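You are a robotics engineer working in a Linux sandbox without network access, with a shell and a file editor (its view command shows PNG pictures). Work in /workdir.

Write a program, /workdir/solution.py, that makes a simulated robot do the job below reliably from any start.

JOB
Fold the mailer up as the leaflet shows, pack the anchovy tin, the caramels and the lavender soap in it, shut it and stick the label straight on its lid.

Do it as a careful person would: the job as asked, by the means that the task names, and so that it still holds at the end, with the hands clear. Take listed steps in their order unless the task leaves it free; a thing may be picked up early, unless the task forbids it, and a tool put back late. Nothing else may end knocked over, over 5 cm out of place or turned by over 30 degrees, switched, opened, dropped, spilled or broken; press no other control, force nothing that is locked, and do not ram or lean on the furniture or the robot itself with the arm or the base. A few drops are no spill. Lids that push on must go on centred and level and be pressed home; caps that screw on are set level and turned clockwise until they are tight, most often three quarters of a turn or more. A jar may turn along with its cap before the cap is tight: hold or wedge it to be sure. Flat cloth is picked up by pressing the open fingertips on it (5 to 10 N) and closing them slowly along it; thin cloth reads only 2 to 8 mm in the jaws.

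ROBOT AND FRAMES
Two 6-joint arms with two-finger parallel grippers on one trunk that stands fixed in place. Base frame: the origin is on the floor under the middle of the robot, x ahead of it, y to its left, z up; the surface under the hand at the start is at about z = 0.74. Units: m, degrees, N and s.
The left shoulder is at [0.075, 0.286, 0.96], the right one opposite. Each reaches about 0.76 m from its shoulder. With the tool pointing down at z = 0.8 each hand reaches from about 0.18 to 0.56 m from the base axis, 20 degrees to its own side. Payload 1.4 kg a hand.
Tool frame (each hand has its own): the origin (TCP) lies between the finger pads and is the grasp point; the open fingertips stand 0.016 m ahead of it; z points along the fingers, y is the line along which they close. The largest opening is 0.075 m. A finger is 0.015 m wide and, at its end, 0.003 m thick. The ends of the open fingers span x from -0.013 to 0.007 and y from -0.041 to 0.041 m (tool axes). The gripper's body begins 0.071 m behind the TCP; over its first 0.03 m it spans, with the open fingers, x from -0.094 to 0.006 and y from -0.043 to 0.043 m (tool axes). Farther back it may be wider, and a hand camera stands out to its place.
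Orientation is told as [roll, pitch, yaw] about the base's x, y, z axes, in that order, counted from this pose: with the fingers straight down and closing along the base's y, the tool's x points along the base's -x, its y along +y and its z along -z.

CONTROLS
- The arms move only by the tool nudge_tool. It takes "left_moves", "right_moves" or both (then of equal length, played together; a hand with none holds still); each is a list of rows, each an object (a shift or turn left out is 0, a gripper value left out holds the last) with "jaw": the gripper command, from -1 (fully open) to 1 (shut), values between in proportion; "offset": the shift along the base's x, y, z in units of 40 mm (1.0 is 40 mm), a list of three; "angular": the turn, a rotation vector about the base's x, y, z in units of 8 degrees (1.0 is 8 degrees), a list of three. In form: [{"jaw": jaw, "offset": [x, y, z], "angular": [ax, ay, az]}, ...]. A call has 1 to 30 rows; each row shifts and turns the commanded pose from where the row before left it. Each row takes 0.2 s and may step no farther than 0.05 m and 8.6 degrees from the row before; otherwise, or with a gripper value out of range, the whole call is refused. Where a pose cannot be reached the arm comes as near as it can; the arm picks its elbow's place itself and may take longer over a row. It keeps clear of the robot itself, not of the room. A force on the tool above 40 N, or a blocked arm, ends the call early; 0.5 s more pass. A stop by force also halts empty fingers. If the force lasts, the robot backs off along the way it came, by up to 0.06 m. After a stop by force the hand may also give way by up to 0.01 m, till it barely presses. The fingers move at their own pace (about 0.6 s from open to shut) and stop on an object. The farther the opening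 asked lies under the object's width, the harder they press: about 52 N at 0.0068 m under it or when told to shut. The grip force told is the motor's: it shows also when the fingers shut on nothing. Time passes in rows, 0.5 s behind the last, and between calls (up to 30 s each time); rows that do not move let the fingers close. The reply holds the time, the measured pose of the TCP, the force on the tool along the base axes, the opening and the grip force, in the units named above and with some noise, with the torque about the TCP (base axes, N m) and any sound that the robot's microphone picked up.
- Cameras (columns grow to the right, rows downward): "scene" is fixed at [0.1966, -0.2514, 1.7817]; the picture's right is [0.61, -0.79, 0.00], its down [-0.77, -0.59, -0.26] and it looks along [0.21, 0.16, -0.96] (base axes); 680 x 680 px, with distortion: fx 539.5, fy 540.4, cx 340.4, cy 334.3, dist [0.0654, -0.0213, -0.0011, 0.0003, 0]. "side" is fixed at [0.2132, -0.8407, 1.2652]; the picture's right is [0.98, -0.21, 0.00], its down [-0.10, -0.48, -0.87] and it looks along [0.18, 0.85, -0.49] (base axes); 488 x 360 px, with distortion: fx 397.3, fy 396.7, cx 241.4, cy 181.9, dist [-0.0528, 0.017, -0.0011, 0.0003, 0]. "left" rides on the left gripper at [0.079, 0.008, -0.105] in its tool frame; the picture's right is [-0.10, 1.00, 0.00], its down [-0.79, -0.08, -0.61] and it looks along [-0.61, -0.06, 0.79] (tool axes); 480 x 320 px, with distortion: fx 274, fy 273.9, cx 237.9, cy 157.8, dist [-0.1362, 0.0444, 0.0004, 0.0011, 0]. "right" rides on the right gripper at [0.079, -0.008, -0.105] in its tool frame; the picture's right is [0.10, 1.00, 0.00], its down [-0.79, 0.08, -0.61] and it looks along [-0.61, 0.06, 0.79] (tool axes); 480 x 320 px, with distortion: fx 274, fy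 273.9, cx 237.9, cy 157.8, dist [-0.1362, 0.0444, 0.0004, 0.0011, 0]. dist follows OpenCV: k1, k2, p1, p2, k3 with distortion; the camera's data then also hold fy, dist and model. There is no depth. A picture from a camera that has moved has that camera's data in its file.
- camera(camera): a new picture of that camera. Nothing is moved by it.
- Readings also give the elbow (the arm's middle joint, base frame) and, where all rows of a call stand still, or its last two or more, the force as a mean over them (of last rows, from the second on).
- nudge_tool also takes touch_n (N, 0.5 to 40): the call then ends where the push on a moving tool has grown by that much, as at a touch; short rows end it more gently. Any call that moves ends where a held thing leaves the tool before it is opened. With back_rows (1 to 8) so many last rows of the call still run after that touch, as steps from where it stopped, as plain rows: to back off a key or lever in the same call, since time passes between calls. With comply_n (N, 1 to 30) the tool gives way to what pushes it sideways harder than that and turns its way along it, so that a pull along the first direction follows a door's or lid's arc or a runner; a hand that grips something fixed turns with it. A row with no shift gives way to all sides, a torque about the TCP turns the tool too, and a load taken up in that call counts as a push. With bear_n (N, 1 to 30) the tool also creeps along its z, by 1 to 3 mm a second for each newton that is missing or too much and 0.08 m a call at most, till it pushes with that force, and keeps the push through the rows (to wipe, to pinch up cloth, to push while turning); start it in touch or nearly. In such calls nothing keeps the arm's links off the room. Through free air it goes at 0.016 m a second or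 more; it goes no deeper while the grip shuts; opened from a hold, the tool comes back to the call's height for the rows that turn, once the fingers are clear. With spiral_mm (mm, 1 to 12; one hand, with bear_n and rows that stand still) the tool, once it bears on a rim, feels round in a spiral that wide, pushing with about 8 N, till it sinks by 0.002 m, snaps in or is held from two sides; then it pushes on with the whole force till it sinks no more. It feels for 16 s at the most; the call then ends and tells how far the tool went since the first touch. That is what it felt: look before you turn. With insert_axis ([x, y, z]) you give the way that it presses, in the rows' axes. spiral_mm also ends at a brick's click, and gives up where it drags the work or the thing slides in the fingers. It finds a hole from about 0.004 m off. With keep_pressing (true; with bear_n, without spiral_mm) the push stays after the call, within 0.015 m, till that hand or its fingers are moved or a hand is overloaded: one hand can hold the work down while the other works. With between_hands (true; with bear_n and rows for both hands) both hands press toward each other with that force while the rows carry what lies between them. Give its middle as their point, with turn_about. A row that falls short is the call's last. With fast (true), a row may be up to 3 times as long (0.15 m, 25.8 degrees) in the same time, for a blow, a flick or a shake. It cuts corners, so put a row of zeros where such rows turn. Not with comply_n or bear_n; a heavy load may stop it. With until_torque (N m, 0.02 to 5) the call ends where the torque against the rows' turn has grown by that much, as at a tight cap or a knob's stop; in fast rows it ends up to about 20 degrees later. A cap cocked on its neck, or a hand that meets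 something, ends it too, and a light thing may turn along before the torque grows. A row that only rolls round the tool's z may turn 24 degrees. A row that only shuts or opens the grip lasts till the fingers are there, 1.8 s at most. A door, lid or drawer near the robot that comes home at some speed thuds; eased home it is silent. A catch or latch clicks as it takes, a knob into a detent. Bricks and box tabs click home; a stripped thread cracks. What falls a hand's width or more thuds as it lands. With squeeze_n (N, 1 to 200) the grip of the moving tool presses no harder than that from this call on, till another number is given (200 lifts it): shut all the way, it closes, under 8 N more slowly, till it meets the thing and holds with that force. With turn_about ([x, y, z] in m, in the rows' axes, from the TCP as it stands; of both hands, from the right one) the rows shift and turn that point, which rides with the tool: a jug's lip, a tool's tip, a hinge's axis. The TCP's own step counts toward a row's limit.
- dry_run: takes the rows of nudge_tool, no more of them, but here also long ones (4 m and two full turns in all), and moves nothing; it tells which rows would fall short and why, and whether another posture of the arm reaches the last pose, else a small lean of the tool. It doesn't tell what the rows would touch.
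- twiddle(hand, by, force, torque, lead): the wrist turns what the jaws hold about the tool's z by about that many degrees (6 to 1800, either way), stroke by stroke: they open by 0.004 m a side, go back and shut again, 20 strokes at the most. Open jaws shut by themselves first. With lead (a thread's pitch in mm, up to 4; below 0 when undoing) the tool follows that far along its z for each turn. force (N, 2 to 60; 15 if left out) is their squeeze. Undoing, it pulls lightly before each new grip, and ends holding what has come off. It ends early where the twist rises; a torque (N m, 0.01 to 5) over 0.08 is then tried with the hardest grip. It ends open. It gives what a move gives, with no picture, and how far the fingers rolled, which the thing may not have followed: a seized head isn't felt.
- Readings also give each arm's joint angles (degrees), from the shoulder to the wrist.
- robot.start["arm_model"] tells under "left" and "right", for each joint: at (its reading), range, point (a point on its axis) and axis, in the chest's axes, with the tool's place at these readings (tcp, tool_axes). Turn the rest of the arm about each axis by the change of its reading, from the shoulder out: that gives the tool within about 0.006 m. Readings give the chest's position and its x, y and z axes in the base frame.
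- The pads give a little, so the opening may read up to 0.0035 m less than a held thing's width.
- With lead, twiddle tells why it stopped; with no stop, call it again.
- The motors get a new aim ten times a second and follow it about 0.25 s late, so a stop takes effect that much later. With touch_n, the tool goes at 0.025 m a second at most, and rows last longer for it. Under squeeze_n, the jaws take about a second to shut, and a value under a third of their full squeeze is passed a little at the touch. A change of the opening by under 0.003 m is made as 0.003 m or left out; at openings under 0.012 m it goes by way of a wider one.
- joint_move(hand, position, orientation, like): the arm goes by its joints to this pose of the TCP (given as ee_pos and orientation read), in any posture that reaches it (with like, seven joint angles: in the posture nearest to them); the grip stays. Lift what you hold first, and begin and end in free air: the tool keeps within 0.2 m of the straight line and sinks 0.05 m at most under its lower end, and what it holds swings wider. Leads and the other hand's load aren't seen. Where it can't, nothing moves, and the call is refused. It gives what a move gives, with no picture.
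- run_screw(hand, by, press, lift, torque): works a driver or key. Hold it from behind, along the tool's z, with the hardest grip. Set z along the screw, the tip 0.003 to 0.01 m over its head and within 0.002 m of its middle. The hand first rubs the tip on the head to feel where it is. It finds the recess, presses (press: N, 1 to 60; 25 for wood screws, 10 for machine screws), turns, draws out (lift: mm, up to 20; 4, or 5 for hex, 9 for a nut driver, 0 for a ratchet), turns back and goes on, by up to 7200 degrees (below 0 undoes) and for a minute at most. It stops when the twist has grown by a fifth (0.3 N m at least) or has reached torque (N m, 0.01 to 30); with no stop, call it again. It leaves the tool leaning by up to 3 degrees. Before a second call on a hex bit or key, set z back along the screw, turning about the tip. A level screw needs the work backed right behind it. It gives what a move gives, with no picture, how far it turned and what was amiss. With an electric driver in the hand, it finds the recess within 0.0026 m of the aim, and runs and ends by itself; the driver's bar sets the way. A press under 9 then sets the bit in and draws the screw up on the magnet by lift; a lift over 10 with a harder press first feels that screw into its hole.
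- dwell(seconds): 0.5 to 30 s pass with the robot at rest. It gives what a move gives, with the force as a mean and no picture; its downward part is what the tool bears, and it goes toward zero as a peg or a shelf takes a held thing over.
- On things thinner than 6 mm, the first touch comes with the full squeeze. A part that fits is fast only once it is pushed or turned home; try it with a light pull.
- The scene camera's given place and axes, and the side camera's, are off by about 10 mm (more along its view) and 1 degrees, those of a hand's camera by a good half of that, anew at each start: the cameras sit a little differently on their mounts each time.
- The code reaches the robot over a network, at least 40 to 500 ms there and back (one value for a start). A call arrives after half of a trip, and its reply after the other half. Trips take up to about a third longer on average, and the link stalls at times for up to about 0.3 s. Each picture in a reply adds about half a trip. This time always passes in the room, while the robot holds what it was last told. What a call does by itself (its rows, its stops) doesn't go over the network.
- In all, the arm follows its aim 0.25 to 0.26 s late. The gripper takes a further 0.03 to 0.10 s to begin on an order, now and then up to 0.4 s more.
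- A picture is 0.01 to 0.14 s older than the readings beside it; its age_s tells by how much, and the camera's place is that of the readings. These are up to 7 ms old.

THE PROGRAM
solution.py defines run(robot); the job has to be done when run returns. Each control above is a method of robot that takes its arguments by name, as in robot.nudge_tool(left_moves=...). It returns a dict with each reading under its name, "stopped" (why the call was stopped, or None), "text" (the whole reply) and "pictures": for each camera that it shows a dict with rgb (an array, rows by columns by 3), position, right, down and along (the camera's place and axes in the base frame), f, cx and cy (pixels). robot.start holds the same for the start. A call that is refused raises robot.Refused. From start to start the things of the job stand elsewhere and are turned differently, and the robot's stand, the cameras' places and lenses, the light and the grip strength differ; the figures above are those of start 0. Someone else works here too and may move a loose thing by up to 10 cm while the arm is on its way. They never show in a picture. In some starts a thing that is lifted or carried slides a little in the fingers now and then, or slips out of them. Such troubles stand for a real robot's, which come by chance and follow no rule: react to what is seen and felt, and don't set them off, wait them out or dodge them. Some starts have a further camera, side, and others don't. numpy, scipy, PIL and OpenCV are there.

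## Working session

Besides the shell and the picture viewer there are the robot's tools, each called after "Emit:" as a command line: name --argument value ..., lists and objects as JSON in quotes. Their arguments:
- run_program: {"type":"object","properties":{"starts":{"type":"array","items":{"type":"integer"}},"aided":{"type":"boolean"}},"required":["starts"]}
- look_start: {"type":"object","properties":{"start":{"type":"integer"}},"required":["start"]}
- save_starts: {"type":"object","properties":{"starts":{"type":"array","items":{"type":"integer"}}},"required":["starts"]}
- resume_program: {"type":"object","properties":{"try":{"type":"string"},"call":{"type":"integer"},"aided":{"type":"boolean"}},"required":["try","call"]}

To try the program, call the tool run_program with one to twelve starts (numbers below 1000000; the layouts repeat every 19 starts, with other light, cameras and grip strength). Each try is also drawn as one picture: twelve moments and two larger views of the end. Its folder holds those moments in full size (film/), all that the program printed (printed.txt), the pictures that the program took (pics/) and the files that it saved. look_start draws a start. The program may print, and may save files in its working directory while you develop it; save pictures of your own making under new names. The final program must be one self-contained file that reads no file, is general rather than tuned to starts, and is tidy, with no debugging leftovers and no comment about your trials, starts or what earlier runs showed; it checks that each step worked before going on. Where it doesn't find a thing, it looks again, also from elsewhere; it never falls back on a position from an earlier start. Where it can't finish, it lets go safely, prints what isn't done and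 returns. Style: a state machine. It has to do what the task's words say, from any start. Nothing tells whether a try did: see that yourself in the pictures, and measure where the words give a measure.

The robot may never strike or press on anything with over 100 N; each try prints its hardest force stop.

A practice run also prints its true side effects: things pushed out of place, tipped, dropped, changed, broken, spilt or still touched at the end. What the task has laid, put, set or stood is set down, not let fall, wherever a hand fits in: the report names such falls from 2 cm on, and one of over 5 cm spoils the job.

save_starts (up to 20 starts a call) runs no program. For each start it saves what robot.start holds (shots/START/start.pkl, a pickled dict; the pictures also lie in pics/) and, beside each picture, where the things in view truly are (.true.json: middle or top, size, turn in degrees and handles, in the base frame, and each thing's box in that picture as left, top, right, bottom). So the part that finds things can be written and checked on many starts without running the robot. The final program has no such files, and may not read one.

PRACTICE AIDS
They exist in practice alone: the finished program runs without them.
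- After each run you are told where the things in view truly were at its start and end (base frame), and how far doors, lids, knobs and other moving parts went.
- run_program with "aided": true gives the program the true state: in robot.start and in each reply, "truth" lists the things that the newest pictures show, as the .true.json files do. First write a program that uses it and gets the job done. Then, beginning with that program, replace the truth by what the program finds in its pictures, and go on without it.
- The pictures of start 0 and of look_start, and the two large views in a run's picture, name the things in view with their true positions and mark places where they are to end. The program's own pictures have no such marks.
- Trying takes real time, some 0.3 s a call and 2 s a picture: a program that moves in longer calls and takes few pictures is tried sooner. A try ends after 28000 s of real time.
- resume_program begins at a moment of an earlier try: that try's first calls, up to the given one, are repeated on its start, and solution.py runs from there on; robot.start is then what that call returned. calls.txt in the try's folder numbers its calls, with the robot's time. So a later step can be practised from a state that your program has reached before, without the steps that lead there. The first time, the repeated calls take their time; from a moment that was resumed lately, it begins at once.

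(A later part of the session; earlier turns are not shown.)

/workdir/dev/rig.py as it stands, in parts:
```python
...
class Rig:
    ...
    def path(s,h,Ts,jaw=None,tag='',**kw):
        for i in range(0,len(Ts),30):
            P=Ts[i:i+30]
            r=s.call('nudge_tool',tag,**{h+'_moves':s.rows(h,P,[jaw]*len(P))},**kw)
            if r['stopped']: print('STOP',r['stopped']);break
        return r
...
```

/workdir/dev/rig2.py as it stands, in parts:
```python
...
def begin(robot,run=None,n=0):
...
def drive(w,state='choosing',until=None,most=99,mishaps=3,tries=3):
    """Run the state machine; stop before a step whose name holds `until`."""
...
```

```bash
cd /workdir; cat src/h_plan.py; cat src/b_mailer.py
```

```text
# ---------------------------------------------------------------- making room

COARSE = BALLS[(RADII >= 0.025) | (BALLS[:, 0] == 3) & (BALLS[:, 3] > 0.005)
               | (BALLS[:, 3] == -0.06) & ((BALLS[:, 1] > -0.01) | (BALLS[:, 1] < -0.04)) | (BALLS[:, 3] < -0.08) & (abs(BALLS[:, 2]) > 0.02)]
PIVOT = np.array([0.04, 0.0, 0.0])  # the middle of the blank
HOME = on_table(0, 0, 0)
AMPLE, LEAST = 0.022, 0.006


def thinned(points, step=0.012):
    return np.unique(np.round(points / step), axis=0) * step


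def apart(poses, pose):
    """How far poses on the table are from one; a turn counts by how far it takes a point 0.15 m out."""
    return np.hypot(length(poses[..., :3, 3] - pose[:3, 3]), 0.15 * length(poses[..., :3, 0] - pose[:3, 0]))


class Puppet:
    """An arm in a rehearsal: it is always where it is told to be."""

    goal, contact, opening, force, push = HOME, TIP, 0.0, np.zeros(3), np.zeros(3)
    pose = property(lambda self: self.goal)
    tip = property(lambda self: place(self.goal, TIP))


class Rehearsal(Hands):
    """Stands in for the hands, and notes where they and the card would go."""

    def __init__(self, worker):
        self.worker, self.arms = worker, {h: Puppet() for h in HANDS}
        self.stops, self.pairs, self.card, self.aside = {}, [], np.zeros((0, 3)), []

    def call(self, *_, **__):
        pass

    seat = settle = wait = call

    def grip(self, hand, jaw, **_):
        self[hand].opening = 0.075 * (1 - np.mean(jaw)) / 2

    def follow(self, paths, jaws=None, rest=0, pushes=None, **_):
        for hand, path in paths.items():
            arm, jaw, push = self[hand], (jaws or {}).get(hand), (pushes or {}).get(hand)
            if jaw is not None:
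                self.grip(hand, jaw)
            stops = zip(path, np.broadcast_to(0.0 if push is None else push, (len(path), 3)))
            for arm.goal, push in list(stops)[::-5][::-1]:
                self.stops.setdefault(hand, []).append((arm.goal, place(arm.goal, arm.contact), push, arm.opening))
        if len(self.stops) == 2:
            self.pairs.append([len(self.stops[h]) - 1 for h in HANDS])
        self.card, self.heard = thinned(np.vstack([self.card, place(HOME, self.worker.outline())])), "click"


class Understudy(Closer):
    """Goes through a step without moving or looking, with the mailer at the origin."""

    box, peeling = HOME, []

    def __init__(self, worker):
        self.hands, self.sight = Rehearsal(self), SimpleNamespace(root=worker.sight.root)
        self.angles, self.square, self.locked = dict(worker.angles), set(worker.square), set(worker.locked)
        self.folds, self.loads, self.peeling = {}, {}, worker.peeling

    def check(self, *_):
        pass

    expect = take_views = check

    def approach(self, hand, local, height, jaw=None):
        self.follow({hand: [local]}, {hand: jaw})

    reach = approach

    def pack(self, name):
        for height in (0.0, 0.1):
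            self.approach(GOODS[name]["hand"], self.bed(name) @ shifted(GRASP, height * UP), height, jaws_at(0.05))

    def huddle(self):
        self.pack([*GOODS][-1])

    def stick_label(self, tilt, lean):
        self.hands.aside = self.peeling
        self.lay_label(lean)
        self.dab_label()


class Planner(Closer):
    """Finds a place at which the arms have room for the next steps, and slides the mailer there."""

    def rehearsals(self, steps):
        """For each step in turn, a rehearsal of each of its ways."""
        worker = self
        for step in steps:
            doubles = [Understudy(worker) for _ in step.ways]
            for worker, way in zip(doubles, step.ways):
                getattr(worker, step.moves)(*way)
            yield [double.hands for double in doubles]

    def card_room(self, points):
        """How far the card keeps from the robot and from the things that are to stay where they are."""
        return np.min([off_robot(self.hands["right"], points)] + [slab.distance(points) for slab in self.solids(*GOODS)], 0).min(-1)

    def margins(self, rehearsal, stations):
        """The least room that a rehearsed step has with the mailer at each station."""
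        if len(stations) > 150:
            return np.concatenate([self.margins(rehearsal, part) for part in np.array_split(stations, len(stations) // 100 + 1)])
        shifts, radii, ordered = stations @ inverse(HOME), COARSE[:, 4], {}
        rooms = [self.card_room(place(shifts, rehearsal.card))]
        rooms += [stations[:, :3, 3] @ normal - offset - 0.03 for normal, offset in self.edges]
        for hand, stops in rehearsal.stops.items():
            arm, (poses, points, pushes, openings) = self.hands[hand], map(np.array, zip(*stops))
            q, points, pushes = arm.posture(shifts[:, None] @ poses), place(shifts, points), pushes @ np.swapaxes(shifts[:, :3, :3], 1, 2)
            _, origins, axes = arm.chain(q)
            led = q - arm.errors[:6] + (np.cross(axes, points[..., None, :] - origins) * pushes[..., None, :]).sum(-1) / STIFFNESS
            balls, ordered[hand] = balls_at(arm, q, openings, COARSE), balls_at(arm, led, openings, COARSE)
            rooms += [np.minimum(arm.slack(q) + 0.004, (arm.room(led) + 4) * 0.003).min(1),
                      (np.minimum(off_robot(arm, ordered[hand]) + 0.004, off_robot(arm, balls) - 0.008) - radii).min((1, 2))]
            rooms += [np.where(pushes[..., 2] < -25, 0.178 - 0.3 * length((points - arm.points[0])[..., :2]), 1).min(1)]
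            rooms += [(slab.distance(balls) - radii).min((1, 2)) for slab in self.solids(*GOODS)]
            rooms += [np.where(pushes[..., 2] < -0.9, points @ normal - offset + 0.01, 1).min(1) for normal, offset in self.edges]
        for pose in rehearsal.aside:
            balls = balls_at(self.hands["right"], self.hands["right"].posture(pose), 0.03, COARSE)
            rooms += [between(place(shifts, rehearsal.card), np.zeros(len(rehearsal.card)), balls, radii) - 0.012]
        if rehearsal.pairs:
            near, (left, right) = COARSE[:, 0] < 2, (ordered[h][:, list(stops)] for h, stops in zip(HANDS, zip(*rehearsal.pairs)))
            rooms += [between(one[:, :, near], radii[near], other, radii).min(1) + 0.002 for one, other in ((left, right), (right, left))]
        return np.min(rooms, 0)

    def best_station(self, steps):
        """Where to do the next steps, and which of them: a lack of room is weighed against sliding the mailer once more."""
        def lacks(stations, count):
            rooms = np.array([np.max([self.margins(way, stations) for way in ways], 0) for ways in rehearsals[:count]])
            return (np.maximum(AMPLE - rooms, 0) / 0.014) ** 2 + 0.5 * apart(stations, on_table(0.38, 0, 0))

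        rehearsals = list(self.rehearsals(steps))
        places = [(x, y, yaw) for x in np.arange(0.3, 0.49, 0.02) for y in np.arange(-0.09, 0.25, 0.03) for yaw in range(-24, 49, 8)]
        stations = np.array([self.box] + [on_table(*p) for p in places])
        ahead, stays = np.zeros(len(stations)), 0
        for lack in lacks(stations, len(steps))[::-1]:
            stays = 1 + stays * (ahead <= ahead.min() + 1)
            ahead = lack + np.minimum(ahead, ahead.min() + 1)
        far = apart(stations, self.box)
        best = (ahead + 2 * far + (far > 1e-4)).argmin()
        near = stations[:1] if best == 0 else np.array([on_table(*np.add(places[best - 1], (x, y, yaw))) for x in np.linspace(-0.01, 0.01, 5)
                                                        for y in np.linspace(-0.02, 0.02, 5) for yaw in (-4, 0, 4)])
        self.trace(f"station for {stays[best]} steps")
        return near[lacks(near, stays[best]).sum(0).argmin()], steps[:stays[best]]

    def way_to(self, station):
        """Poses of the mailer, close together, that lead to a station: by way of a place where it has room to turn."""
        first, last = (np.r_[place(T, PIVOT)[:2], heading(T)] for T in (self.box, station))
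        outline, ways = thinned(self.outline()), []
        for swing in {wrap(last[2] - first[2]), (last[2] - first[2]) % 360, (last[2] - first[2]) % -360}:
            end = np.r_[last[:2], first[2] + swing]
            ways += [[first, end]] + [[first, np.r_[spot, first[2]], np.r_[spot, end[2]], end]
                                      for spot in [first[:2], last[:2], *plane(0.3, 0.5, -0.08, 0.21, 0, 0.04).reshape(-1, 3)[:, :2]]]

        def poses(way):
            stops = [stop for a, b in zip(way, way[1:])
                     for stop in np.linspace(a, b, int(np.ceil(length((b - a) * [1, 1, 0.0035]) / 0.02)) + 1)[1:]]
            return np.array([on_table(*stop) @ frame(-PIVOT) for stop in [first] + stops])

        def worth(path):
            room = np.min([self.card_room(place(path, outline))] + [place(path, PIVOT) @ n - offset - 0.06 for n, offset in self.edges], 0)
            return np.minimum(room - min(room[0] - 0.002, room[-1] - 0.002, AMPLE), 0).sum() - 0.0005 * len(path)

        return max(map(poses, ways), key=worth)

    def room_after(self, hand, shift, poses):
        """The room that a hand has at these poses after a shift that both hands make."""
        router = Router(self.hands, hand, self.solids(*GOODS), 0.0)
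        router.other = place(shift, router.other)
        return router.room(shift @ poses)

    def spots(self, hand, to):
        """Local poses of spots, the best first, on which fingertips can press to slide the mailer to a pose."""
        s = SIDE[hand]
        if self.stowed:
            return [frame([-0.005, 0.0 if self.loads else s * 0.078, LID_TOP])] * ("lid" in self.square)
        if max(self.angles["front"], self.angles["back"]) > 25:
            return [frame([-0.005, s * (0.14 if self.angles[hand + " outer"] < 15 else 0.035), CARD])]
        middle, swing = place(self.box, [0.03, 0, CARD]), wrap(heading(to) - heading(self.box))
        nearer = [0.38, 0.0, middle[2]] - (middle + place(to, [0.03, 0, CARD])) / 2
        between = inverse(self.box) @ frame(middle + nearer * min(1, 0.045 / length(nearer)), rz(-swing / 2))
        blank = [Slab(np.eye(4), outline, CARD) for *_, outline in PANELS.values()]

        def firm(spot):
            off_card = np.min([slab.distance(spot + np.c_[rectangle(0.02, 0.02), [0] * 4]) for slab in blank], 0).max()
            return off_card < 0.002 and all(place(T, spot) @ normal > offset + 0.02 for normal, offset in self.edges for T in (self.box, to))

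        *far, near = place(between, np.outer([0.145, 0.125, 0.105, 0.08], s * LEFT))
        return [frame(spot, between[:3, :3]) for spot in (*filter(firm, far), near)]

    def handhold(self, hand, to):
        """The local pose in which a hand presses on the mailer to slide it to a pose, the point of the tool that presses, and its room."""
        holds = [(self.on_side(hand, -0.005, twist, lean), FLANK, 0.008) for lean in (43, 32, 22) for twist in (14, 28, 0, 42, -14)
                 if hand in self.locked and "lid" not in self.square]
        holds += [(spot @ tip_at([0, 0, 0], sided(hand, yaw, ahead, leftward)), TIP, 0.003 if holds else 0.015) for spot in self.spots(hand, to)
                  for leftward in (-25, -38, -15) for ahead in (10, 25, -5) for yaw in (0, 30, -30, -60, 60, -90)]
        poses, points, enough = zip(*holds)
        rooms = [self.router(hand, SHUT).room(self.box @ frame(height * UP) @ poses) for height in (0.012, 0.04)]
        rooms += [self.room_after(hand, to @ inverse(self.box), self.box @ poses)]
        best = np.min([*rooms, enough], 0).argmax()
        self.trace(f"hold {hand[0]} {best} of {len(holds)} {poses[best][:3, 3] * 1e3} room {np.array(rooms)[:, best] * 1e3}")
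        return poses[best], points[best], np.min(rooms, 0)[best]

    def slide(self, path):
        """Press on the mailer with the empty hands, or with the one that has room, and take it along some poses.

        Fingertips slip on it, so go on till it is seen to be at the last, as far as the arms have room.
        """
        hands, holds, start, end = [h for h in HANDS if h not in self.loads], {}, self.box, path[-1]
        for hand in sorted(hands, key=lambda h: -SIDE[h] * self.hands[h].tip[1]):
            pose, point, room = self.handhold(hand, end)
            if room < 0 and len(hands) == 2:
                hands.remove(hand)
                continue
            holds[hand], self.hands[hand].contact = pose, point
            self.travel(hand, start @ shifted(pose, 0.015 * UP), 0.05 + pose[2, 3], SHUT)
        self.look(cameras=["scene", *HANDS])
        if apart(start, self.box) > 0.012:
            raise Moved("the mailer has moved")
        self.follow({h: line(shifted(pose, 0.015 * UP), pose, 0.005) for h, pose in holds.items()}, pushes=dict.fromkeys(hands, -4 * UP), rest=2)
        missing = np.inf
        for stroke in range(4):
            shifts = np.array([moved(A, gap(B, A) * k) for A, B in zip([self.box, *path], path) for k in (0.33, 0.67, 1)]) @ inverse(self.box)
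            rooms = np.array([min(self.room_after(h, shift, self.hands[h].goal[None])[0] for h in hands) for shift in shifts])
            shifts = shifts[np.logical_and.accumulate(rooms > (0.002 if stroke else min(rooms[0] - 0.004, 0.002)))]
            if len(shifts) < 2:
                break
            self.take_along(hands, shifts)
            self.sight.suppose("mailer", moved(self.box, gap(shifts[-1] @ self.box, self.box) * 0.8))
            seen = self.look(0.012, cameras=[c for c in self.sight.cameras if c not in hands])
            if not seen or not 0.0035 < apart(self.box, end) < missing - 0.001:
                break
            path, missing = [moved(self.box, gap(end, self.box) / 2), end], apart(self.box, end)
        self.lift_off(hands)
        self.expect(self.look(0.006), "the mailer can't be seen")

    def low_points(self, rehearsal, station):
        """Where the card and the hands come near the table in a rehearsed step."""
        shift, points = station @ inverse(HOME), [place(station @ inverse(HOME), rehearsal.card)]
        for hand, stops in rehearsal.stops.items():
            poses, _, _, openings = map(np.array, zip(*stops))
            balls = balls_at(self.hands[hand], self.hands[hand].posture(shift @ poses), openings)
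            points += [(balls + RADII[:, None] * way).reshape(-1, 3) for way in np.vstack([np.eye(3), -np.eye(3)])]
        points = np.vstack(points)
        return thinned(points[points[:, 2] < TABLE + 0.03], 0.008)

    def clear(self, now, later):
        """Move the goods that lie at some points, to where they won't be in the way later either."""
        for name in GOODS:
            if name in self.sight.heights and not self.inside(name) and self.solid(name).distance(now).min() < 0.012:
                self.trace(f"clearing {name}")
                self.clear_away(name, np.vstack([now, later()]))
                self.park(GOODS[name]["hand"])

    def put_back(self, hand):
        """Set what a hand still holds down where it came from."""
        if self.hands.carrying:
            self.put(self.carried, self.origin, 0.095)
            self.park(hand)
        else:
            self.travel(hand, self.at_feeder(*self.pinch)[3], 0.16)
            self.release(hand, 0.03)

    def arrange(self, steps, enough):
        """Make room for the first of the steps, unless it has enough. Gives the way to do it that has the most, and its room."""
        def busy():
            return np.vstack([self.low_points(max(ways, key=lambda way: min(AMPLE, self.margins(way, station[None])[0])), station)
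                              for ways in self.rehearsals(covered) if ways[0].pairs])

        def rooms():
            return np.minimum([self.margins(way, self.box[None])[0] for way in ways], AMPLE)

        ways, station, covered = next(self.rehearsals(steps)), self.box, steps
        self.trace(f"rooms {rooms() * 1e3}")
        if rooms().max() < enough:
            station, covered = self.best_station(steps)
        if apart(station, self.box) > 0.001:
            if self.hands.carrying:
                self.put_back(GOODS[self.carried]["hand"])
            path = self.way_to(station)
            self.trace(f"to {station[:2, 3] * 1e3} {heading(station):.0f} in {len(path)}")
            self.clear(place(path, thinned(self.outline())).reshape(-1, 3), busy)
            for _ in range(len(path) // 2 + 2):
                path = path[apart(path[:-1], self.box).argmin():]
                self.slide(np.array_split(path[1:], (len(path) + 4) // 6)[0])
                if apart(station, self.box) < (0.012 if rooms().max() > LEAST + 0.004 else 0.004):
                    break
            for hand in HANDS:
                self.park(hand)
            self.trace(f"rooms {rooms() * 1e3}")
        best = rooms().argmax()
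        if ways[best].pairs:
            self.clear(self.low_points(ways[best], self.box), busy)
        return steps[0].ways[best], rooms()[best]


# ---------------------------------------------------------------- the things
# The mailer's own frame: origin under the middle of the floor panel, x toward the lid, y to the left, z up.

CARD = 0.0028
UP = np.array([0.0, 0.0, 1.0])


def mirrored(half):
    return half + [(x, -y) for x, y in half[::-1]]


def cut_blank():
    """Each panel as (parent, point on its crease, direction away from the crease, outline on the flat blank)."""
    notch = [(-120.8 + 11 * np.cos(a), 11 * np.sin(a)) for a in np.radians([22, 56, 90])]
    tuck = [(236.8, 81.5), (274, 81.5), (286, 77), (292.8, 62)]
    ear = [(61, 95), (61, 148), (103.5, 148), (117.8, 122.5), (119, 95)]
    wing = [(124, 87.5), (128, 100), (136.8, 112), (173.5, 140), (210.5, 140), (229.5, 87.5)]
    panels = {
        "floor": (None, (0, 0), (1, 0), mirrored([(-59, 98.3), (59, 98.3)])),
        "front": ("floor", (-59, 0), (-1, 0), mirrored(notch + [(-120.8, 95), (-59, 95)])),
        "back": ("floor", (59, 0), (1, 0), mirrored([(59, 95), (122.2, 95)])),
        "lid": ("back", (122.2, 0), (1, 0), mirrored([(122.2, 87.5), (236.8, 87.5)])),
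        "tuck": ("lid", (236.8, 0), (1, 0), mirrored(tuck)),
    }
    for hand, s in SIDE.items():
        sided = {
            "front ear": ("front", 95, [(-x, y) for x, y in ear]),
            "back ear": ("back", 95, ear),
            "wing": ("lid", 87.5, wing),
            "outer": ("floor", 98.3, [(-59.8, 98.3), (-59.8, 161.3), (59.8, 161.3), (59.8, 98.3)]),
            "top": (hand + " outer", 161.3, [(-56, 161.3), (-56, 168.2), (56, 168.2), (56, 161.3)]),
            "inner": (hand + " top", 168.2, [(-56, 168.2), (-53, 227), (53, 227), (56, 168.2)]),
        }
        for name, (parent, crease, outline) in sided.items():
            panels[f"{hand} {name}"] = (parent, (0, s * crease), (0, s), [(x, s * y) for x, y in outline])
    return {name: (parent, np.r_[np.array(point) / 1000, CARD / 2], np.r_[out, 0.0], np.array(outline) / 1000)
            for name, (parent, point, out, outline) in panels.items()}


PANELS = cut_blank()


def folded(angles):
    """For each panel, the pose that takes points of the flat blank to their folded place."""
    poses = {None: np.eye(4)}
    for name, (parent, point, out, _) in PANELS.items():
        R = turn(np.array([out[1], -out[0], 0]) * np.radians(angles.get(name, 0.0)))
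        poses[name] = poses[parent] @ frame(point - R @ point, R)
    return poses


def hinges(panel):
    """The creases between a panel and the floor."""
    return [] if panel == "floor" else [panel] + hinges(PANELS[panel][0])


def rectangle(length, width):
    return np.array([(1, 1), (-1, 1), (-1, -1), (1, -1)]) * [length / 2, width / 2]


CREASES = [name for name in PANELS if name != "floor"]
# Each good is lowered a little aside of its bed, clear of the one before, and leans away from the nearest side wall.
GOODS = {
    "anchovy tin": {"size": (0.092, 0.048, 0.018), "hand": "left", "bed": 0.049, "aside": 0.0, "lean": 10},
    "caramels": {"size": (0.085, 0.042, 0.018), "hand": "left", "bed": -0.004, "aside": -0.009, "lean": 0},
    "lavender soap": {"size": (0.062, 0.040, 0.018), "hand": "right", "bed": -0.053, "aside": -0.006, "lean": -10},
}
LABEL = rectangle(0.092, 0.091)  # in the feeder's frame, whose x points from the label's free end into the feeder
FEEDER, FEEDER_TOP = rectangle(0.118, 0.12) + [0.036, 0], 0.075
LEAFLET = frame(R=ry(-59))  # the sheet, in the frame of the middle of its lower edge
```

```bash
cd /workdir; cat src/d_base.py
```

```text
# ---------------------------------------------------------------- looking and getting about

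AHEAD, LEFT = np.array([1.0, 0.0, 0.0]), np.array([0.0, 1.0, 0.0])
SPINE = np.array([0.007, 0.0, 0.016])  # the end of the fingers' straight edge
SHUT_LID = {"lid": 91.2, "tuck": 88.0, "left wing": 92.0, "right wing": 92.0}
AREAS = {"mailer": (0.18, 0.62, -0.3, 0.38), "feeder": (0.25, 0.8, -0.65, 0.2), "leaflet": (0.5, 0.95, -0.4, 0.5),
         **{name: (0.15, 0.8, -0.62, 0.68) for name in GOODS}}
YAWS = {"mailer": np.arange(0, 360, 6), "feeder": np.arange(-70, 71, 10), "leaflet": np.arange(-32, 33, 4),
        **{name: np.arange(0, 180, 15) for name in GOODS}}


class Moved(Trouble):
    """A thing is no longer where the hand set out for."""


def jaws_at(opening):
    return 1 - 2 * opening / 0.075


def sided(hand, yaw, ahead, leftward):
    """Tool axes as given for work on the left side, mirrored for the right."""
    return aim(SIDE[hand] * yaw, ahead, SIDE[hand] * leftward)


def agreement(marks, name):
    """How many marks of a thing or a panel the pictures should show, and the share of them that they do."""
    agreed = [ok for *owners, ok in marks if name in owners]
    return len(agreed), sum(agreed) / max(len(agreed), 1)


class Worker:
    """Looks at the things and moves the hands among them. Poses called local are in the mailer's frame."""

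    def __init__(self, hands):
        self.hands, self.sight = hands, Sight(hands)
        self.angles, self.square = dict.fromkeys(CREASES, 0.0), set()
        self.loads, self.edges, self.views, self.marks = {}, [], [], []

    @property
    def box(self):
        return self.sight.pose("mailer")

    def expect(self, condition, otherwise):
        if not condition:
            raise Trouble(otherwise)

    def trace(self, text, hand=None, tip=TIP):
        pass

    # ------------------------------------------------------------ looking

    def take_views(self, cameras=None):
        """New pictures; a hand that presses on something is bent, and takes none."""
        self.views = [self.sight.view(c) for c in cameras or self.sight.cameras if c not in HANDS or length(self.hands[c].push) < 5]

    def tell_creases(self):
        self.sight.state[STATE["creases"]] = np.radians([self.angles[c] for c in CREASES])

    def fit(self, things, slack):
        """Fit to the newest pictures; slack holds the creases that are in more doubt than usual."""
        self.tell_creases()
        return self.sight.fit(self.views, things, [0.5 if c in self.square else slack.get(c, 2.0 if self.angles[c] else 0.7) for c in CREASES])

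    def search(self, thing, near=False):
        """Search the newest pictures for a thing: near its last place, or all over."""
        area, yaws, height = AREAS.get(thing), YAWS.get(thing), TABLE
        if near:
            x, y, height = self.sight.pose(thing)[:3, 3]
            area = (x - 0.14, x + 0.14, y - 0.14, y + 0.14)
            yaws = heading(self.sight.pose(thing)) + np.arange(-60, 61, 6) if thing in ("mailer", "label") else yaws
        self.tell_creases()
        pose, match = self.sight.find(self.views, thing, area, yaws, height, self.edges)
        self.trace(f"search {thing} {match:.2f}")
        return pose if match > (0.2 if thing == "leaflet" else 0.5 if thing in GOODS else 0.45) else None

    def locate(self, thing, stirred=0.0, slack={}, anywhere=False):
        """Measure a thing in the newest pictures, where it may have shifted by so much.

        Gives the share of its edges that agree, or 0 if it wasn't seen. A good whose edges glint is taken as it was found.
        """
        sight, tries = self.sight, []
        for searching in (False, True):
            kept, known = (sight.state.copy(), sight.doubt.copy(), dict(sight.heights)), thing in sight.heights
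            pose = self.search(thing, known and not anywhere) if searching else sight.pose(thing) if known else None
            if pose is not None:
                shift = 0.012 if searching else stirred
                sight.suppose(thing, pose, shift, shift * (300 if thing == "mailer" else 700))
                state, doubt, marks = self.fit([thing], slack)
                count, share = agreement(marks, thing)
                self.trace(f"locate {thing} {count} {share:.2f}")
                if count >= 8:
                    tries.append((share - 0.1 * searching, pose, state, doubt, marks))
                if searching and thing in GOODS:
                    tries.append((0.46, pose, sight.state.copy(), sight.doubt.copy(), []))
            sight.state, sight.doubt, sight.heights = kept
            if tries and tries[-1][0] > 0.72:
                break
        share, pose, state, doubt, self.marks = max(tries, key=lambda t: t[0], default=(0,) * 5)
        if share < 0.45:
            return 0.0
        sight.heights[thing] = pose[2, 3]
        sight.accept(state, doubt)
        if thing == "mailer":
            for crease, angle in zip(CREASES, np.degrees(state[STATE["creases"]])):
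                if crease not in self.square and (self.angles[crease] or crease in slack):
                    self.angles[crease] = angle
        return share

    def look(self, stirred=0.003, slack={}, cameras=None):
        """Look at the mailer. Tells whether it was seen."""
        self.take_views(cameras)
        return self.locate("mailer", stirred, slack)

    def measure(self, creases, low, high):
        """Find in the newest pictures how far some creases, which bend alike, are folded."""
        self.tell_creases()
        step, expected = 4.0 / len(creases), self.angles[creases[0]]
        angles = np.arange(low, high + 1.0, step) + 1e-3
        moving = "floor" if creases[0] == self.sight.root else creases[0]
        best = angles[(self.sight.scan(self.views, creases, angles, step, moving) - 0.04 * abs(angles - expected)).argmax()]
        new, old = self.sight.scan(self.views, creases, [best, expected], step, "floor")
        self.trace(f"scan {creases[0]} {expected:.0f} {best:.0f} {new - old:.0f}")
        if new - old > 0.05 * abs(best - expected):
            self.angles.update(dict.fromkeys(creases, best))

    def check(self, ranges, stirred=0.003):
        """Look at the mailer after work on some creases; ranges tells for each group how far it may be folded now."""
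        self.take_views()
        return self.assess(ranges, stirred)

    def assess(self, ranges, stirred):
        """Measure the creases that were worked on, and any other whose panel isn't where it should be."""
        ranges = {group: span for group, span in ranges.items() if group[0] not in self.square}
        worked, before = [crease for group in ranges for crease in group], dict(self.angles)
        seen = self.locate("mailer", stirred, dict.fromkeys(worked, 6.0))
        for group, span in ranges.items():
            self.measure(group, *span)
        seen = self.locate("mailer", 0.001 if seen else stirred, dict.fromkeys(worked, 2.5))
        if not seen:
            self.angles.update(before)
        counts = {c: agreement(self.marks, c) for c in CREASES if seen and c not in worked and c not in self.square
                  and not ("ear" in c and self.angles[c.split()[0] + " outer"] > 35)}
        strays = [crease for crease, (count, share) in counts.items() if count >= 10 and share < 0.45]
        for crease in strays:
            self.measure((crease,), -20 * ("ear" in crease), 116)
        return self.locate("mailer", 0.001, dict.fromkeys(strays, 2.5)) if strays else seen

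    def reassess(self, ranges):
        """Look at the mailer afresh: till its sides are up, it may lie on its floor or on its back; a lid may spring open."""
        sight, cases, outcomes = self.sight, [("floor", dict(self.angles), self.square)], []
        if "lid" in self.square:
            cases.append(("floor", {**self.angles, "lid": 54.0, "tuck": 58.0}, self.square - set(SHUT_LID)))
        elif 3 < max(self.angles["back"], 90 * (("back",) in ranges)):
            cases.append(("back", dict(self.angles), self.square))
        self.take_views()
        for sight.root, self.angles, self.square in cases:
            kept = sight.state.copy(), sight.doubt.copy()
            share = self.assess(ranges, 0.008) + 0.03 * (not outcomes)
            self.trace(f"case {sight.root} {self.angles['lid']:.0f} {share:.2f}")
            outcomes.append((share, sight.root, sight.state, sight.doubt, self.angles, self.square))
            sight.state, sight.doubt = kept
            if outcomes[0][0] > 0.85:
                break
        share, sight.root, state, doubt, self.angles, self.square = max(outcomes, key=lambda outcome: outcome[0])
        sight.accept(state, doubt)
        return share > 0.4

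    # ------------------------------------------------------------ getting about

    def solid(self, thing):
        """A slab that covers a thing other than the mailer."""
        pose = self.sight.pose(thing)
        if thing == "feeder":
            return Slab(pose, np.vstack([FEEDER, LABEL]), FEEDER_TOP + 0.002)
        if thing == "leaflet":
            return Slab(pose @ LEAFLET @ frame(-0.05 * UP), rectangle(0.3, 0.425) + [0.148, 0], 0.05)
        return Slab(pose, rectangle(*GOODS[thing]["size"][:2]), GOODS[thing]["size"][2])

    def solids(self, *but):
        return [self.solid(thing) for thing in self.sight.heights if thing not in ("mailer", "label") + but]

    def panels(self):
        """The local pose of each panel."""
        poses = folded(self.angles)
        return {name: inverse(poses[self.sight.root]) @ poses[name] for name in PANELS}

    def outline(self):
        """Local points along the edges of the panels."""
        panels = self.panels()
        return np.vstack([place(panels[p.name], np.vstack([p.corners, p.marks[1::3, :3]])) for p in PARTS if p.thing == "mailer"])

    def router(self, hand, jaw=None, but=()):
        opening = self.hands[hand].opening if jaw is None else 0.075 * (1 - jaw) / 2
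        raised = [Slab(self.box @ T, PANELS[name][3], CARD) for name, T in self.panels().items() if abs(T[2, 2] - 1) + abs(T[2, 3]) > 0.003]
        return Router(self.hands, hand, raised + self.solids(*but), opening, self.loads.get(hand))

    def rise(self, hand, height):
        """Lift a hand to a height: straight up, or where its arm is stretched, toward the shoulder."""
        arm = self.hands[hand]
        lift, inward = TABLE + height - place(arm.goal, TIP)[2], unit((arm.points[0] - arm.goal[:3, 3]) * [1, 1, 0])
        if lift > 0.002:
            ends = [shifted(arm.goal, lift * (UP + share * inward)) for share in (0, 0.3, 0.7)]
            self.hands.go(hand, max(ends, key=lambda T: min(arm.slack(arm.posture(T)), 0.0)))

    def travel(self, hand, pose, height, jaw=None):
        """To a pose, by way of a height over the table."""
        self.rise(hand, min(height, 0.1))
        self.hands.anchor(hand)
        router, fall = self.router(hand, jaw), max(0.0, TABLE + height - place(pose, TIP)[2])
        ways = [way * fall * share for share in (1, 0.5) for way in (UP, UP / 2 + pose[:3, 2] / min(2 * pose[2, 2], -1), pose[:3, 2] / min(pose[2, 2], -0.5))]
        above = max((shifted(pose, way) for way in ways), key=lambda T: min(0.012, router.room(line(pose, T, 0.02)).min()))
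        self.trace(f"room {hand[0]} {router.room(line(pose, above, 0.02) + [pose]).min() * 1e3:.0f}")
        self.hands.go(hand, *router.route(above), pose, jaw=jaw, rest=1, free=True)

    def reach(self, hand, local, height, jaw=None):
        self.travel(hand, self.box @ local, height, jaw)

    def approach(self, hand, local, height, jaw=None):
        """Travel to a local pose, and make sure there that the mailer has stayed."""
        aimed = self.box @ local
        self.reach(hand, local, height, jaw)
        seen = self.look(cameras=["scene", *HANDS]) or self.look(0.01)
        if not seen or length((self.box @ local - aimed)[:3, 3]) > 0.012:
            raise Moved("the mailer has moved")
        if length(gap(self.box @ local, self.hands[hand].goal)[:3]) > 0.0015:
            self.go(hand, local, step=0.004, rest=1, free=True)

    def park(self, hand):
        """Wait beside the mailer, with the camera on it."""
        x, y = self.box[:2, 3]
        pose = tip_at([max(x - 0.07, 0.29), y + SIDE[hand] * 0.25, TABLE + 0.16], sided(hand, -25, 8, -14))
        if length(gap(pose, self.hands[hand].goal)) > 0.04:
            self.travel(hand, pose, 0.12)

    def go(self, hand, *poses, push=None, **options):
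        """Straight lines through local poses, with a local push."""
        self.hands.go(hand, *[self.box @ T for T in poses], push=None if push is None else self.box[:3, :3] @ push, **options)

    def follow(self, paths, jaws=None, pushes={}, **options):
        """Paths of local poses, with local pushes."""
        self.hands.follow({h: [self.box @ T for T in path] for h, path in paths.items()}, jaws,
                          pushes={h: np.asarray(p) @ self.box[:3, :3].T for h, p in pushes.items()}, **options)

    def press(self, hand, push, rows=3):
        self.hands.press(hand, self.box[:3, :3] @ push, rows)

    def take_along(self, hands, shifts):
        """Move a thing on which these hands press over the table, by a stack of ever greater shifts."""
        arms = {h: self.hands[h] for h in hands}
        paths = {h: shifts @ tip_at(place(arm.pose, arm.contact), arm.goal[:3, :3], arm.contact) for h, arm in arms.items()}
        drags = {h: 2 * unit(np.gradient(place(paths[h], arm.contact), axis=0) + 1e-9) for h, arm in arms.items()}
        self.hands.follow(paths, pushes={h: drags[h] - 4 * UP for h in arms}, rest=2)
        summed = np.zeros((len(arms), 3))
        for _ in range(4):
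            lags = np.array([place(arm.goal, arm.contact) - place(arm.pose, arm.contact) for arm in arms.values()]) * [1, 1, 0]
            self.trace(f"lags {lags[:, :2].ravel() * 1e3}")
            if length(lags).max() < 0.003:
                break
            for arm, lag, more in zip(arms.values(), lags, 150 * summed):
                arm.push = 2 * lag / max(length(lag), 0.004) + more - (4 + 0.6 * length(more)) * UP
            summed += np.clip(lags, -0.008, 0.008)
            self.hands.send({h: [arm.correct()] * 3 for h, arm in arms.items()})

    def lift_off(self, hands):
        arms = {h: self.hands[h] for h in hands}
        self.hands.follow({h: [arm.goal] * 2 for h, arm in arms.items()}, pushes=dict.fromkeys(arms, -3 * UP))
        self.hands.follow({h: line(arm.goal, shifted(arm.goal, 0.025 * UP), 0.008) for h, arm in arms.items()})
        for arm in arms.values():
            arm.contact = TIP

    # ------------------------------------------------------------ the survey

    def stand_aside(self, hand, x=0.28, y=0.5):
        pose = tip_at([x, SIDE[hand] * y, TABLE + 0.23], sided(hand, 0, 0, 0))
        self.hands.anchor(hand)
        jaw = None if hand in self.loads else OPEN
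        self.hands.go(hand, *self.router(hand, jaw).route(pose), jaw=jaw, rest=1, free=True)

    def calibrate(self, hand):
        """Look at the blank from many sides, which tells the errors of the arm and of its camera."""
        views, mount = [], self.sight.view(hand).mount
        for swing in ((0, 0, 0), (-40, 22, 5), (-95, 8, -12), (-55, -6, -38), (0, 25, -20), (35, 8, -48), (85, 0, -35), (50, -10, -15)):
            R, router = sided(hand, *swing), self.router(hand, OPEN)
            ray = R @ unit([-0.42, 0, 1])
            target = place(self.box, [0.05, 0, 0])
            poses = [tip_at(target + shift - far * ray, R, mount[:3, 3]) for far in (0.3, 0.35)
                     for shift in np.array([(x, SIDE[hand] * y, 0) for y in (0, 0.06, 0.12) for x in (0, -0.05, 0.05, -0.1)])]
            poses = [T for T, room in zip(poses, router.room(poses)) if room > 0.025 and place(T, TIP)[2] > TABLE + 0.115]
            if poses:
                self.hands.go(hand, *router.route(poses[0]), rest=1, free=True)
                self.look(cameras=[hand], stirred=0.0001)
                views += self.views
        self.expect(len(views) > 3, f"the {hand} hand can't look at the blank")
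        self.sight.find_fingertips(hand, views)

    def seek(self, things):
        """Find things, from one place after another till all are found."""
        for x, y in ((0.28, 0.5), (0.26, 0.34), (0.24, 0.57), (0.37, 0.24)):
            for hand in sorted(HANDS, key=lambda h: -SIDE[h] * self.hands[h].tip[1]):
                self.stand_aside(hand, x, y)
            self.take_views()
            self.edges = max(self.edges, self.sight.table_edges(self.views[0]), key=len)
            if "leaflet" in things and self.search("leaflet") is not None:
                self.sight.suppose("leaflet", self.search("leaflet"))
            things = [t for t in things if not (t in self.sight.heights if t == "leaflet" else self.locate(t, 0.004, anywhere=True))]
            if not things:
                return
        self.expect(things == ["leaflet"], f"not found: {', '.join(things)}")

    def survey(self):
        self.hands.limber()
        self.seek(["mailer"])
        for hand in HANDS:
            self.calibrate(hand)
            self.stand_aside(hand)
        self.seek(["mailer", "feeder", "leaflet", *GOODS])
```

```bash
cd /workdir; sed -n 200,300p src/e_fold.py; cat dev/rig2.py; cat dev/full.sh dev/res.sh; cat dev/build.py
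```

```text
        pose, normal, push = station(20)
        self.follow({helper: line(on_floor(7), on_floor(0), 0.0012), hand: [pose] * 5}, pushes={helper: -22 * UP, hand: push + 2 * normal})
        self.trace("pressed", hand, self.hands[hand].contact)
        self.swing(hand, "front", 40, station, 2.5, most=8, step=5, gain=150)
        self.press(helper, -15 * UP)
        force = self.swing(hand, "front", 70, station, 2.5, most=5, step=8, gain=100)
        self.set_crease(hand, "front", station, force, 5)
        self.leave(hand, -0.008 * AHEAD, 0.03)
        self.let_go(helper, 0.08)

    @staticmethod
    def front_station(hand, y, along, opening):
        def station(a):
            T = folded({"front": a})["front"]
            R = sided(hand, np.interp(a, [70, 150], [-92, -102]), np.interp(a, [60, 110, 150], [24, 12, 17]), -22)
            edge = [np.interp(a, [110, 150], [-0.1208, -0.114]), SIDE[hand] * y, 0]
            return behind_edge(T, edge, R, pad(R, AHEAD, opening), 0.015), T[:3, 2], T[:3, 0] * np.interp(a, [25, 55], [along, 0])
        return station

    def overfold_front(self, hand, fold):
        """Push the front wall far over, so that it springs back to upright."""
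        helper, station = OTHER[hand], self.front_station(hand, 0.06, 1.5, 0.04)
        self.hold_flat(helper, 0.018, SIDE[helper] * 0.083)
        self.approach(hand, shifted(station(self.angles["front"])[0], [-0.012, 0, 0]), 0.09, jaws_at(0.04))
        self.hands[hand].contact = pad(station(0)[0][:3, :3], AHEAD, 0.04)
        force = self.swing(hand, "front", fold, station, 1.0, most=5, step=10, gain=100)
        self.set_crease(hand, "front", station, force)
        self.leave(hand, -0.012 * AHEAD)
        self.let_go(helper, 0.08)

    def overfold_back(self, hand, fold):
        """Push the back wall over by a wing of the lid, and farther on by the foot of the lid."""
        s, helper = SIDE[hand], OTHER[hand]

        def station(a):
            T = folded({**self.angles, "back": a})["lid"]
            R = sided(hand, 30, np.interp(a, [45, 80], [16, 3]), np.interp(a, [60, 110], [-58, -45]))
            return behind_edge(T, [0.185, s * 0.14, 0], R, SPINE, np.interp(a, [35, 60, 102, 130], [0.016, 0.025, 0.03, 0.08])), T[:3, 2], np.zeros(3)

        if fold < 110:
            self.hold(helper, -0.025, -s * 0.045, sided(helper, -90, 16, -28), 15)
        else:
            self.hold_side(helper)
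        self.approach(hand, shifted(station(self.angles["back"] - 6)[0], s * 0.045 * LEFT), 0.05, SHUT)
        self.go(hand, station(self.angles["back"] - 6)[0], step=0.015, rest=1, free=True)
        self.trace("behind", hand, SPINE)
        self.hands[hand].contact = SPINE
        force = self.swing(hand, "back", fold, station, 0.5, most=5, step=8, gain=80)
        self.set_crease(hand, "back", station, force)
        self.go(hand, tip_at(place(station(self.angles["back"] - 6)[0], TIP) + s * 0.05 * LEFT, sided(hand, 30, 16, -50)))
        self.hands[hand].contact = TIP
        self.let_go(helper, 0.08)

    # ------------------------------------------------------------ ears

    def fold_ear(self, hand, end, fold):
        """Push an ear round low down, where the push hardly moves its wall."""
        s, ear, helper = SIDE[hand], f"{hand} {end} ear", OTHER[hand]
        x, swings = {"front": (-0.075, [(58, 20, -13), (60, 16, -18), (50, 16, -17)]),
                     "back": (0.075, [(40, -12, -30), (52, 12, -31), (62, 20, -29)])}[end]

        def station(a):
            T = folded({**self.angles, ear: a})[ear]
            R = sided(hand, *[np.interp(a, [0, 70, 145], k) for k in zip(*swings)])
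            return tip_at(place(T, [x, s * 0.138, -0.005]), R), T[:3, 2], np.zeros(3)

        self.hold_side(helper)
        self.approach(hand, shifted(station(self.angles[ear] - 18)[0], [0, 0.04 * s, 0.02]), 0.05, SHUT)
        self.go(hand, station(self.angles[ear] - 18)[0], step=0.012, rest=1, free=True)
        force = self.swing(hand, ear, fold, station, 0.7, most=3, step=10, gain=80)
        self.set_crease(hand, ear, station, min(force, 1.2))
        self.leave(hand, -0.012 * station(self.angles[ear])[1], 0.08)
        self.let_go(helper)

    # ------------------------------------------------------------ sides

    def bend_side(self, hand, outer, roll):
        """Take a side strip to be bent so; gives the pose of its inner wall."""
        self.angles.update({hand + " outer": outer, hand + " top": roll / 2, hand + " inner": roll / 2})
        return folded(self.angles)[hand + " inner"]

    def strip_end(self, hand):
        """How high the end of a side strip stands."""
        return place(folded(self.angles)[hand + " inner"], [0, SIDE[hand] * 0.227, 0])[2]

    def pry_side(self, hand):
        """Lift the end of a flat strip by its cut edge, far enough for it to stay a little raised."""
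        s, ground = SIDE[hand], 0.0
        edge, inward, R = np.array([-0.014, s * 0.227, 0.0]), -s * LEFT, sided(hand, 4, 21, -5)

        def prying(a):
            end = place(self.bend_side(hand, 1, 2 * a), edge)
            chord = unit(np.array([edge[0], s * 0.0983, 0]) - end)
            return tip_at(end + ground * UP, R, pad(R, inward)), s * np.cross(chord, AHEAD), chord * np.interp(a, [15, 25], [9, 7])

        self.approach(hand, shifted(prying(0)[0], -0.012 * inward + 0.03 * UP), 0.06, OPEN)
        ground = self.reach_edge(hand, edge, inward, R, 9)
        self.angles[hand + " inner"] = 0.0
        self.pry(hand, hand + " inner", prying, 19, 4.5)
        self.leave(hand, -0.015 * inward, 0.0)
        self.check({(hand + " top", hand + " inner"): (0, 22)})
"""Harness for the vision-driven program: tracing against truth, snapshots, look logs."""
from devrun import *
from sol import *
import time,copy,traceback
cv2.setNumThreads(1)
NAMES={'mailer front wall':'front','mailer back wall':'back','mailer lid':'lid','mailer tuck flap':'tuck'}
for h in HANDS:
    NAMES.update({f'mailer {h} front ear':f'{h} front ear',f'mailer {h} back ear':f'{h} back ear',f'mailer {h} lid wing':f'{h} wing',f'mailer {h} outer wall':f'{h} outer',f'mailer {h} wall top':f'{h} top',f'mailer {h} inner wall':f'{h} inner'})
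AB={n:(''.join(w[0] for w in n.split()).upper()) for n in CREASES}
def true_pose(spy,n):
    t=spy.truth.get('label' if n=='feeder' else n)
    return t and on_table(*t['centre'][:2],t['yaw']+90*(n in('mailer','feeder','label')))
def felt(self):
    """The force with which the tip pushes, from how far the joints are held back."""
    levers = self.levers(self.q)
    torque = (self.wanted() - self.q) * STIFFNESS + levers.T @ self.push
    trust = 1 / (FRICTION * STIFFNESS)
    return np.linalg.lstsq(levers.T * trust[:, None], torque * trust, rcond=None)[0]
Arm.felt=felt
def _trace(self,text,hand=None,tip=TIP):
    spy=getattr(self.hands,'robot',None)
    if spy is None: return
    s=''
    if text=='caught':
        if not isinstance(sys.exc_info()[1],Trouble): traceback.print_exc(file=sys.stdout)
        return
    if hand:
        a=self.hands[hand];I=inverse(self.box)
        s=f" {hand[0]} {place(I@a.pose,tip)*1e3} miss {(place(I@a.goal,tip)-place(I@a.pose,tip))*1e3} felt {I[:3,:3]@a.felt()}"
    print(f"  [{spy.n}] {text}{s}")
Worker.trace=_trace
_view=Sight.view
def view(self,camera,picture=None):
    v=_view(self,camera,picture);spy=self.hands.robot;v.n=getattr(spy,'n',0)
    if hasattr(spy,'fresh'): v.fresh=set(spy.fresh)
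    return v
Sight.view=view
_locate=Worker.locate
def locate(self,thing,stirred=0.0,slack={},anywhere=False):
    spy=self.hands.robot
    if spy is None: return _locate(self,thing,stirred,slack,anywhere)
    rec=(thing,stirred,slack,self.sight.state.copy(),self.sight.doubt.astype(np.float32),dict(self.sight.heights),self.sight.root,dict(self.angles),[v.n for v in self.views])
    for v in self.views:
        if v.n not in spy.views:
            w=copy.copy(v);w.rgb=cv2.imencode('.png',np.clip(v.rgb*150,0,255).astype(np.uint8))[1];w.hidden=cv2.imencode('.png',v.hidden.astype(np.uint8))[1];w.shades={};spy.views[v.n]=1;pickle.dump(('view',v.n,w),spy.looks)
    t0=time.time();ok=_locate(self,thing,stirred,slack,anywhere);fresh=set().union(*[v.fresh for v in self.views]);pickle.dump(('look',spy.n,rec,spy.truth,fresh),spy.looks);spy.looks.flush()
    s=f"  [{spy.n}] SEE {thing} {'' if ok else 'UNSEEN'}"
    if thing in self.sight.heights:
        P=self.sight.pose(thing);T=true_pose(spy,thing) if thing!='feeder' or not getattr(self,'peeled',0) else None;s+=' %.0f %.0f y%.1f'%(*P[:2,3]*1e3,heading(P))
        if T is not None: s+=' err %.0f %.0f %.1f'%(*(P-T)[:2,3]*1e3,wrap(heading(P)-heading(T),180 if thing in GOODS else 360))
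    if thing=='mailer':
        tr={NAMES[n]:t['now'] for n,t in spy.truth.items() if n in NAMES and n in fresh};last=spy.__dict__.setdefault('lastA',{})
        for c,a in self.angles.items():
            if abs(a-last.get(c,0))>2 or (c in tr and abs(a-tr[c])>4): s+=f" {AB[c]}={a:.0f}"+(f"({tr[c]:.0f})" if c in tr else '');last[c]=a
    print(s,'%.1fs'%(time.time()-t0));return ok
Worker.locate=locate
def top():
    return getattr(S,'Job',Worker)
def begin(robot,run=None,n=0):
    spy=Spy(robot,n);spy.views={};spy.looks=open('looks.pkl','wb');pickle.dump(('start',robot.start),spy.looks);sys.stdout=open('trace.txt','w',buffering=1)
    if run is None: w=top()(Hands(spy))
    else:
        w,tr=restore(run,n);w.__class__=top();w.hands.robot=spy;spy.truth={**tr,**spy.truth};w.views=[]
        if 'rolled' in w.__dict__: w.square=set();w.locked=set();[w.lock(h) for h in w.__dict__.pop('rolled')]
        for k,v in top()(w.hands).__dict__.items(): w.__dict__.setdefault(k,v)
        if isinstance(w.mishaps,int): w.mishaps=[]
        if isinstance(w.stowed,set): w.stowed={n:w.bed(n) for n in w.stowed}
    return w,spy
def keep(w):
    v=w.views;w.views=[];st=w.__dict__.pop('step',None);snap((w,w.hands.robot.truth),w.hands);w.views=v;w.step=st
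def drive(w,state='choosing',until=None,most=99,mishaps=3,tries=3):
    """Run the state machine; stop before a step whose name holds `until`."""
    spy=w.hands.robot;n=0;n0=spy.n;t0=time.time()
    try:
        while state:
            if state=='choosing' and spy.n>n0: keep(w)
            if state=='recovering' and len(w.mishaps)>mishaps or state=='arranging' and w.attempts[w.step.name]>tries: break
            if state=='arranging':
                n+=1
                if n>most or until and until in w.step.name: break
            if hasattr(w,'advance'): state=w.advance(state)
            else: state=getattr(w,state)()
    except Exception: traceback.print_exc(file=sys.stdout)
    finally: print('END',state,spy.n,'%.0fs'%(time.time()-t0),time.strftime('%H:%M'),spy.angles(),'|',spy.box());finish(spy)
_init=Trouble.__init__
def _ti(s,*a): _init(s,*a);print('  !!',*a,[f.name for f in traceback.extract_stack()][-6:-1])
Trouble.__init__=_ti
def finish(spy):
    import resource
    print('cpu %.0fs mem %dMB'%(time.process_time(),resource.getrusage(0).ru_maxrss/1024));sys.stdout.flush();sys.stdout=sys.__stdout__
#!/bin/bash
cat > /workdir/solution.py <<EOF
import sys; sys.path.insert(0,'/workdir/dev')
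from rig2 import *
def run(robot):
    w,spy=begin(robot); drive(w,'surveying',mishaps=8,tries=5)
EOF
cat /workdir/solution.py
#!/bin/bash
# res.sh RUN_start CALL "drive args"
cat > /workdir/solution.py <<EOT
import sys; sys.path.insert(0,'/workdir/dev')
from rig2 import *
def run(robot):
    w,spy=begin(robot,'$1',$2); drive(w,$3)
EOT
cat /workdir/solution.py
"""Writes the self-contained solution.py from src/."""
import glob,re,ast,sys
HEAD='''"""Folds a mailer up, packs three goods in it, shuts it and sticks a label on its lid.

The program is a state machine (class Job, at the end): surveying, then for each step choosing, arranging, working and
checking, with recovering after any mishap, and finishing. Which step comes next is read from the measured state of
the mailer, so a step that didn't take is done again.

Its layers, from the bottom up:
  Arm, Hands     lead the soft joints along paths and make them push with a given force
  Router         finds ways on which the arms keep clear
  Sight          fits models of the things, and the errors of arms and cameras, to the edges in the pictures
  Worker         looks at the things and moves the hands among them
  Folder, Packer, Closer   the moves of each step
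  Planner        rehearses the steps to come, and slides the mailer to where the arms have room for them
"""
'''
s=HEAD+''.join(open(f).read() for f in sorted(glob.glob('/workdir/src/*.py')))
s=s.replace('''    def trace(self, text, hand=None, tip=TIP):
        pass

''','')
s=''.join(l for l in s.splitlines(True) if not re.match(r'\s*self\.trace\(',l))
assert 'self.trace' not in s
ast.parse(s)
open(sys.argv[1] if len(sys.argv)>1 else '/workdir/solution.py','w').write(s)
print(len(s.splitlines()),'lines, longest',max(map(len,s.splitlines())))
```

```bash
cd /workdir; head -c 1500 runs/116_start324/calls.txt; echo; ls runs/116_start324/pics | head -20; ls runs/116_start324/film; for s in 305 308; do ls -d runs/106_start$s; head -8 runs/106_start$s/printed.txt; done; diff <(sed -n '/def crease_walls/,/def overfold_back/p' /tmp/sol_106.py) <(sed -n '/def crease_walls/,/def overfold_back/p' solution.py) && echo same crease code
```

```text
1 1.6 s nudge_tool
2 3.2 s nudge_tool
3 4.8 s nudge_tool
4 6.4 s nudge_tool
5 7.2 s joint_move
6 9.2 s nudge_tool
7 10.0 s joint_move
8 14.6 s nudge_tool
9 14.7 s camera
10 14.8 s camera
11 14.9 s camera
12 15.0 s camera
13 18.1 s camera
14 21.8 s nudge_tool
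15 21.8 s camera
16 24.3 s nudge_tool
17 24.4 s camera
18 27.1 s nudge_tool
19 27.1 s camera
20 30.0 s nudge_tool
21 30.1 s camera
22 34.0 s nudge_tool
23 34.1 s camera
24 36.6 s nudge_tool
25 36.7 s camera
26 39.0 s nudge_tool
27 39.1 s camera
28 40.0 s joint_move
29 44.4 s nudge_tool
30 44.5 s camera
31 49.9 s nudge_tool
32 50.0 s camera
33 52.7 s nudge_tool
34 52.8 s camera
35 55.7 s nudge_tool
36 55.7 s camera
37 58.4 s nudge_tool
38 58.5 s camera
39 61.8 s nudge_tool
40 61.9 s camera
41 65.0 s nudge_tool
42 65.1 s camera
43 67.8 s nudge_tool
44 67.9 s camera
45 68.8 s joint_move
46 74.4 s nudge_tool
47 75.2 s joint_move
48 76.2 s nudge_tool
49 77.1 s joint_move
50 78.1 s nudge_tool
51 78.2 s camera
52 78.3 s camera
53 78.4 s camera
54 78.5 s camera
55 108.6 s camera
56 108.7 s camera
57 108.8 s camera
58 109.0 s camera
59 111.0 s joint_move
60 114.4 s nudge_tool
61 114.5 s camera
62 114.6 s camera
63 116.5 s nudge_tool
64 117.9 s nudge_tool
65 124.5 s nudge_tool
66 125.7 s nudge_tool
67 126.9 s nudge_tool
68 128.1 s nudge_tool
69 129.3 s nudge_tool
70 130.3 s nudge_tool
71 131.7 s nudge_tool
72 133.1 s nudge_tool
73 134.7 s nudge_tool
74 134.7 s camera
75 134.9 s camera
76 135.0 s camera
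77 135.1 s camera
78 136.2 s 
000_left.json
000_left.png
000_right.json
000_right.png
000_scene.json
000_scene.png
000_side.json
000_side.png
011_scene.json
011_scene.png
012_side.json
012_side.png
013_left.json
013_left.png
014_right.json
014_right.png
015_left.json
015_left.png
018_left.json
018_left.png
00_0s.png
01_114s.png
02_254s.png
03_428s.png
04_523s.png
05_606s.png
06_700s.png
07_854s.png
08_978s.png
09_1075s.png
10_1289s.png
11_1295s.png
runs/106_start305
222 s: crease the front and back walls
348 s: crease the front and back walls
462 s: raise the back wall
620 s: stand the back wall up
680 s: stand the back wall up
740 s: stand the front wall up
808 s: stand the front wall up
869 s: fold the right front ear in
runs/106_start308
393 s: crease the front and back walls
559 s: raise the back wall
While arranging (stand the back wall up): stopped in row 4 (right hand): the force on the tool passed its limit at 40 N (the readings are from after the stop); the commanded pose is now the measured one
815 s: stand the back wall up
892 s: stand the front wall up
974 s: fold the right front ear in
1054 s: fold the left front ear in
1133 s: fold the right back ear in
same crease code
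```

```bash
cd /workdir; cp solution.py /tmp/sol_116.py; rm -rf /tmp/src_116; cp -r src /tmp/src_116; cat dev/sol.py | head -20; cat > solution.py <<EOF
import sys; sys.path.insert(0,'/workdir/dev')
from rig2 import *
def run(robot):
    w,spy=begin(robot); drive(w,'surveying',until='raise the back',mishaps=2,tries=2)
EOF
```

```text
cat: dev/sol.py: No such file or directory
```

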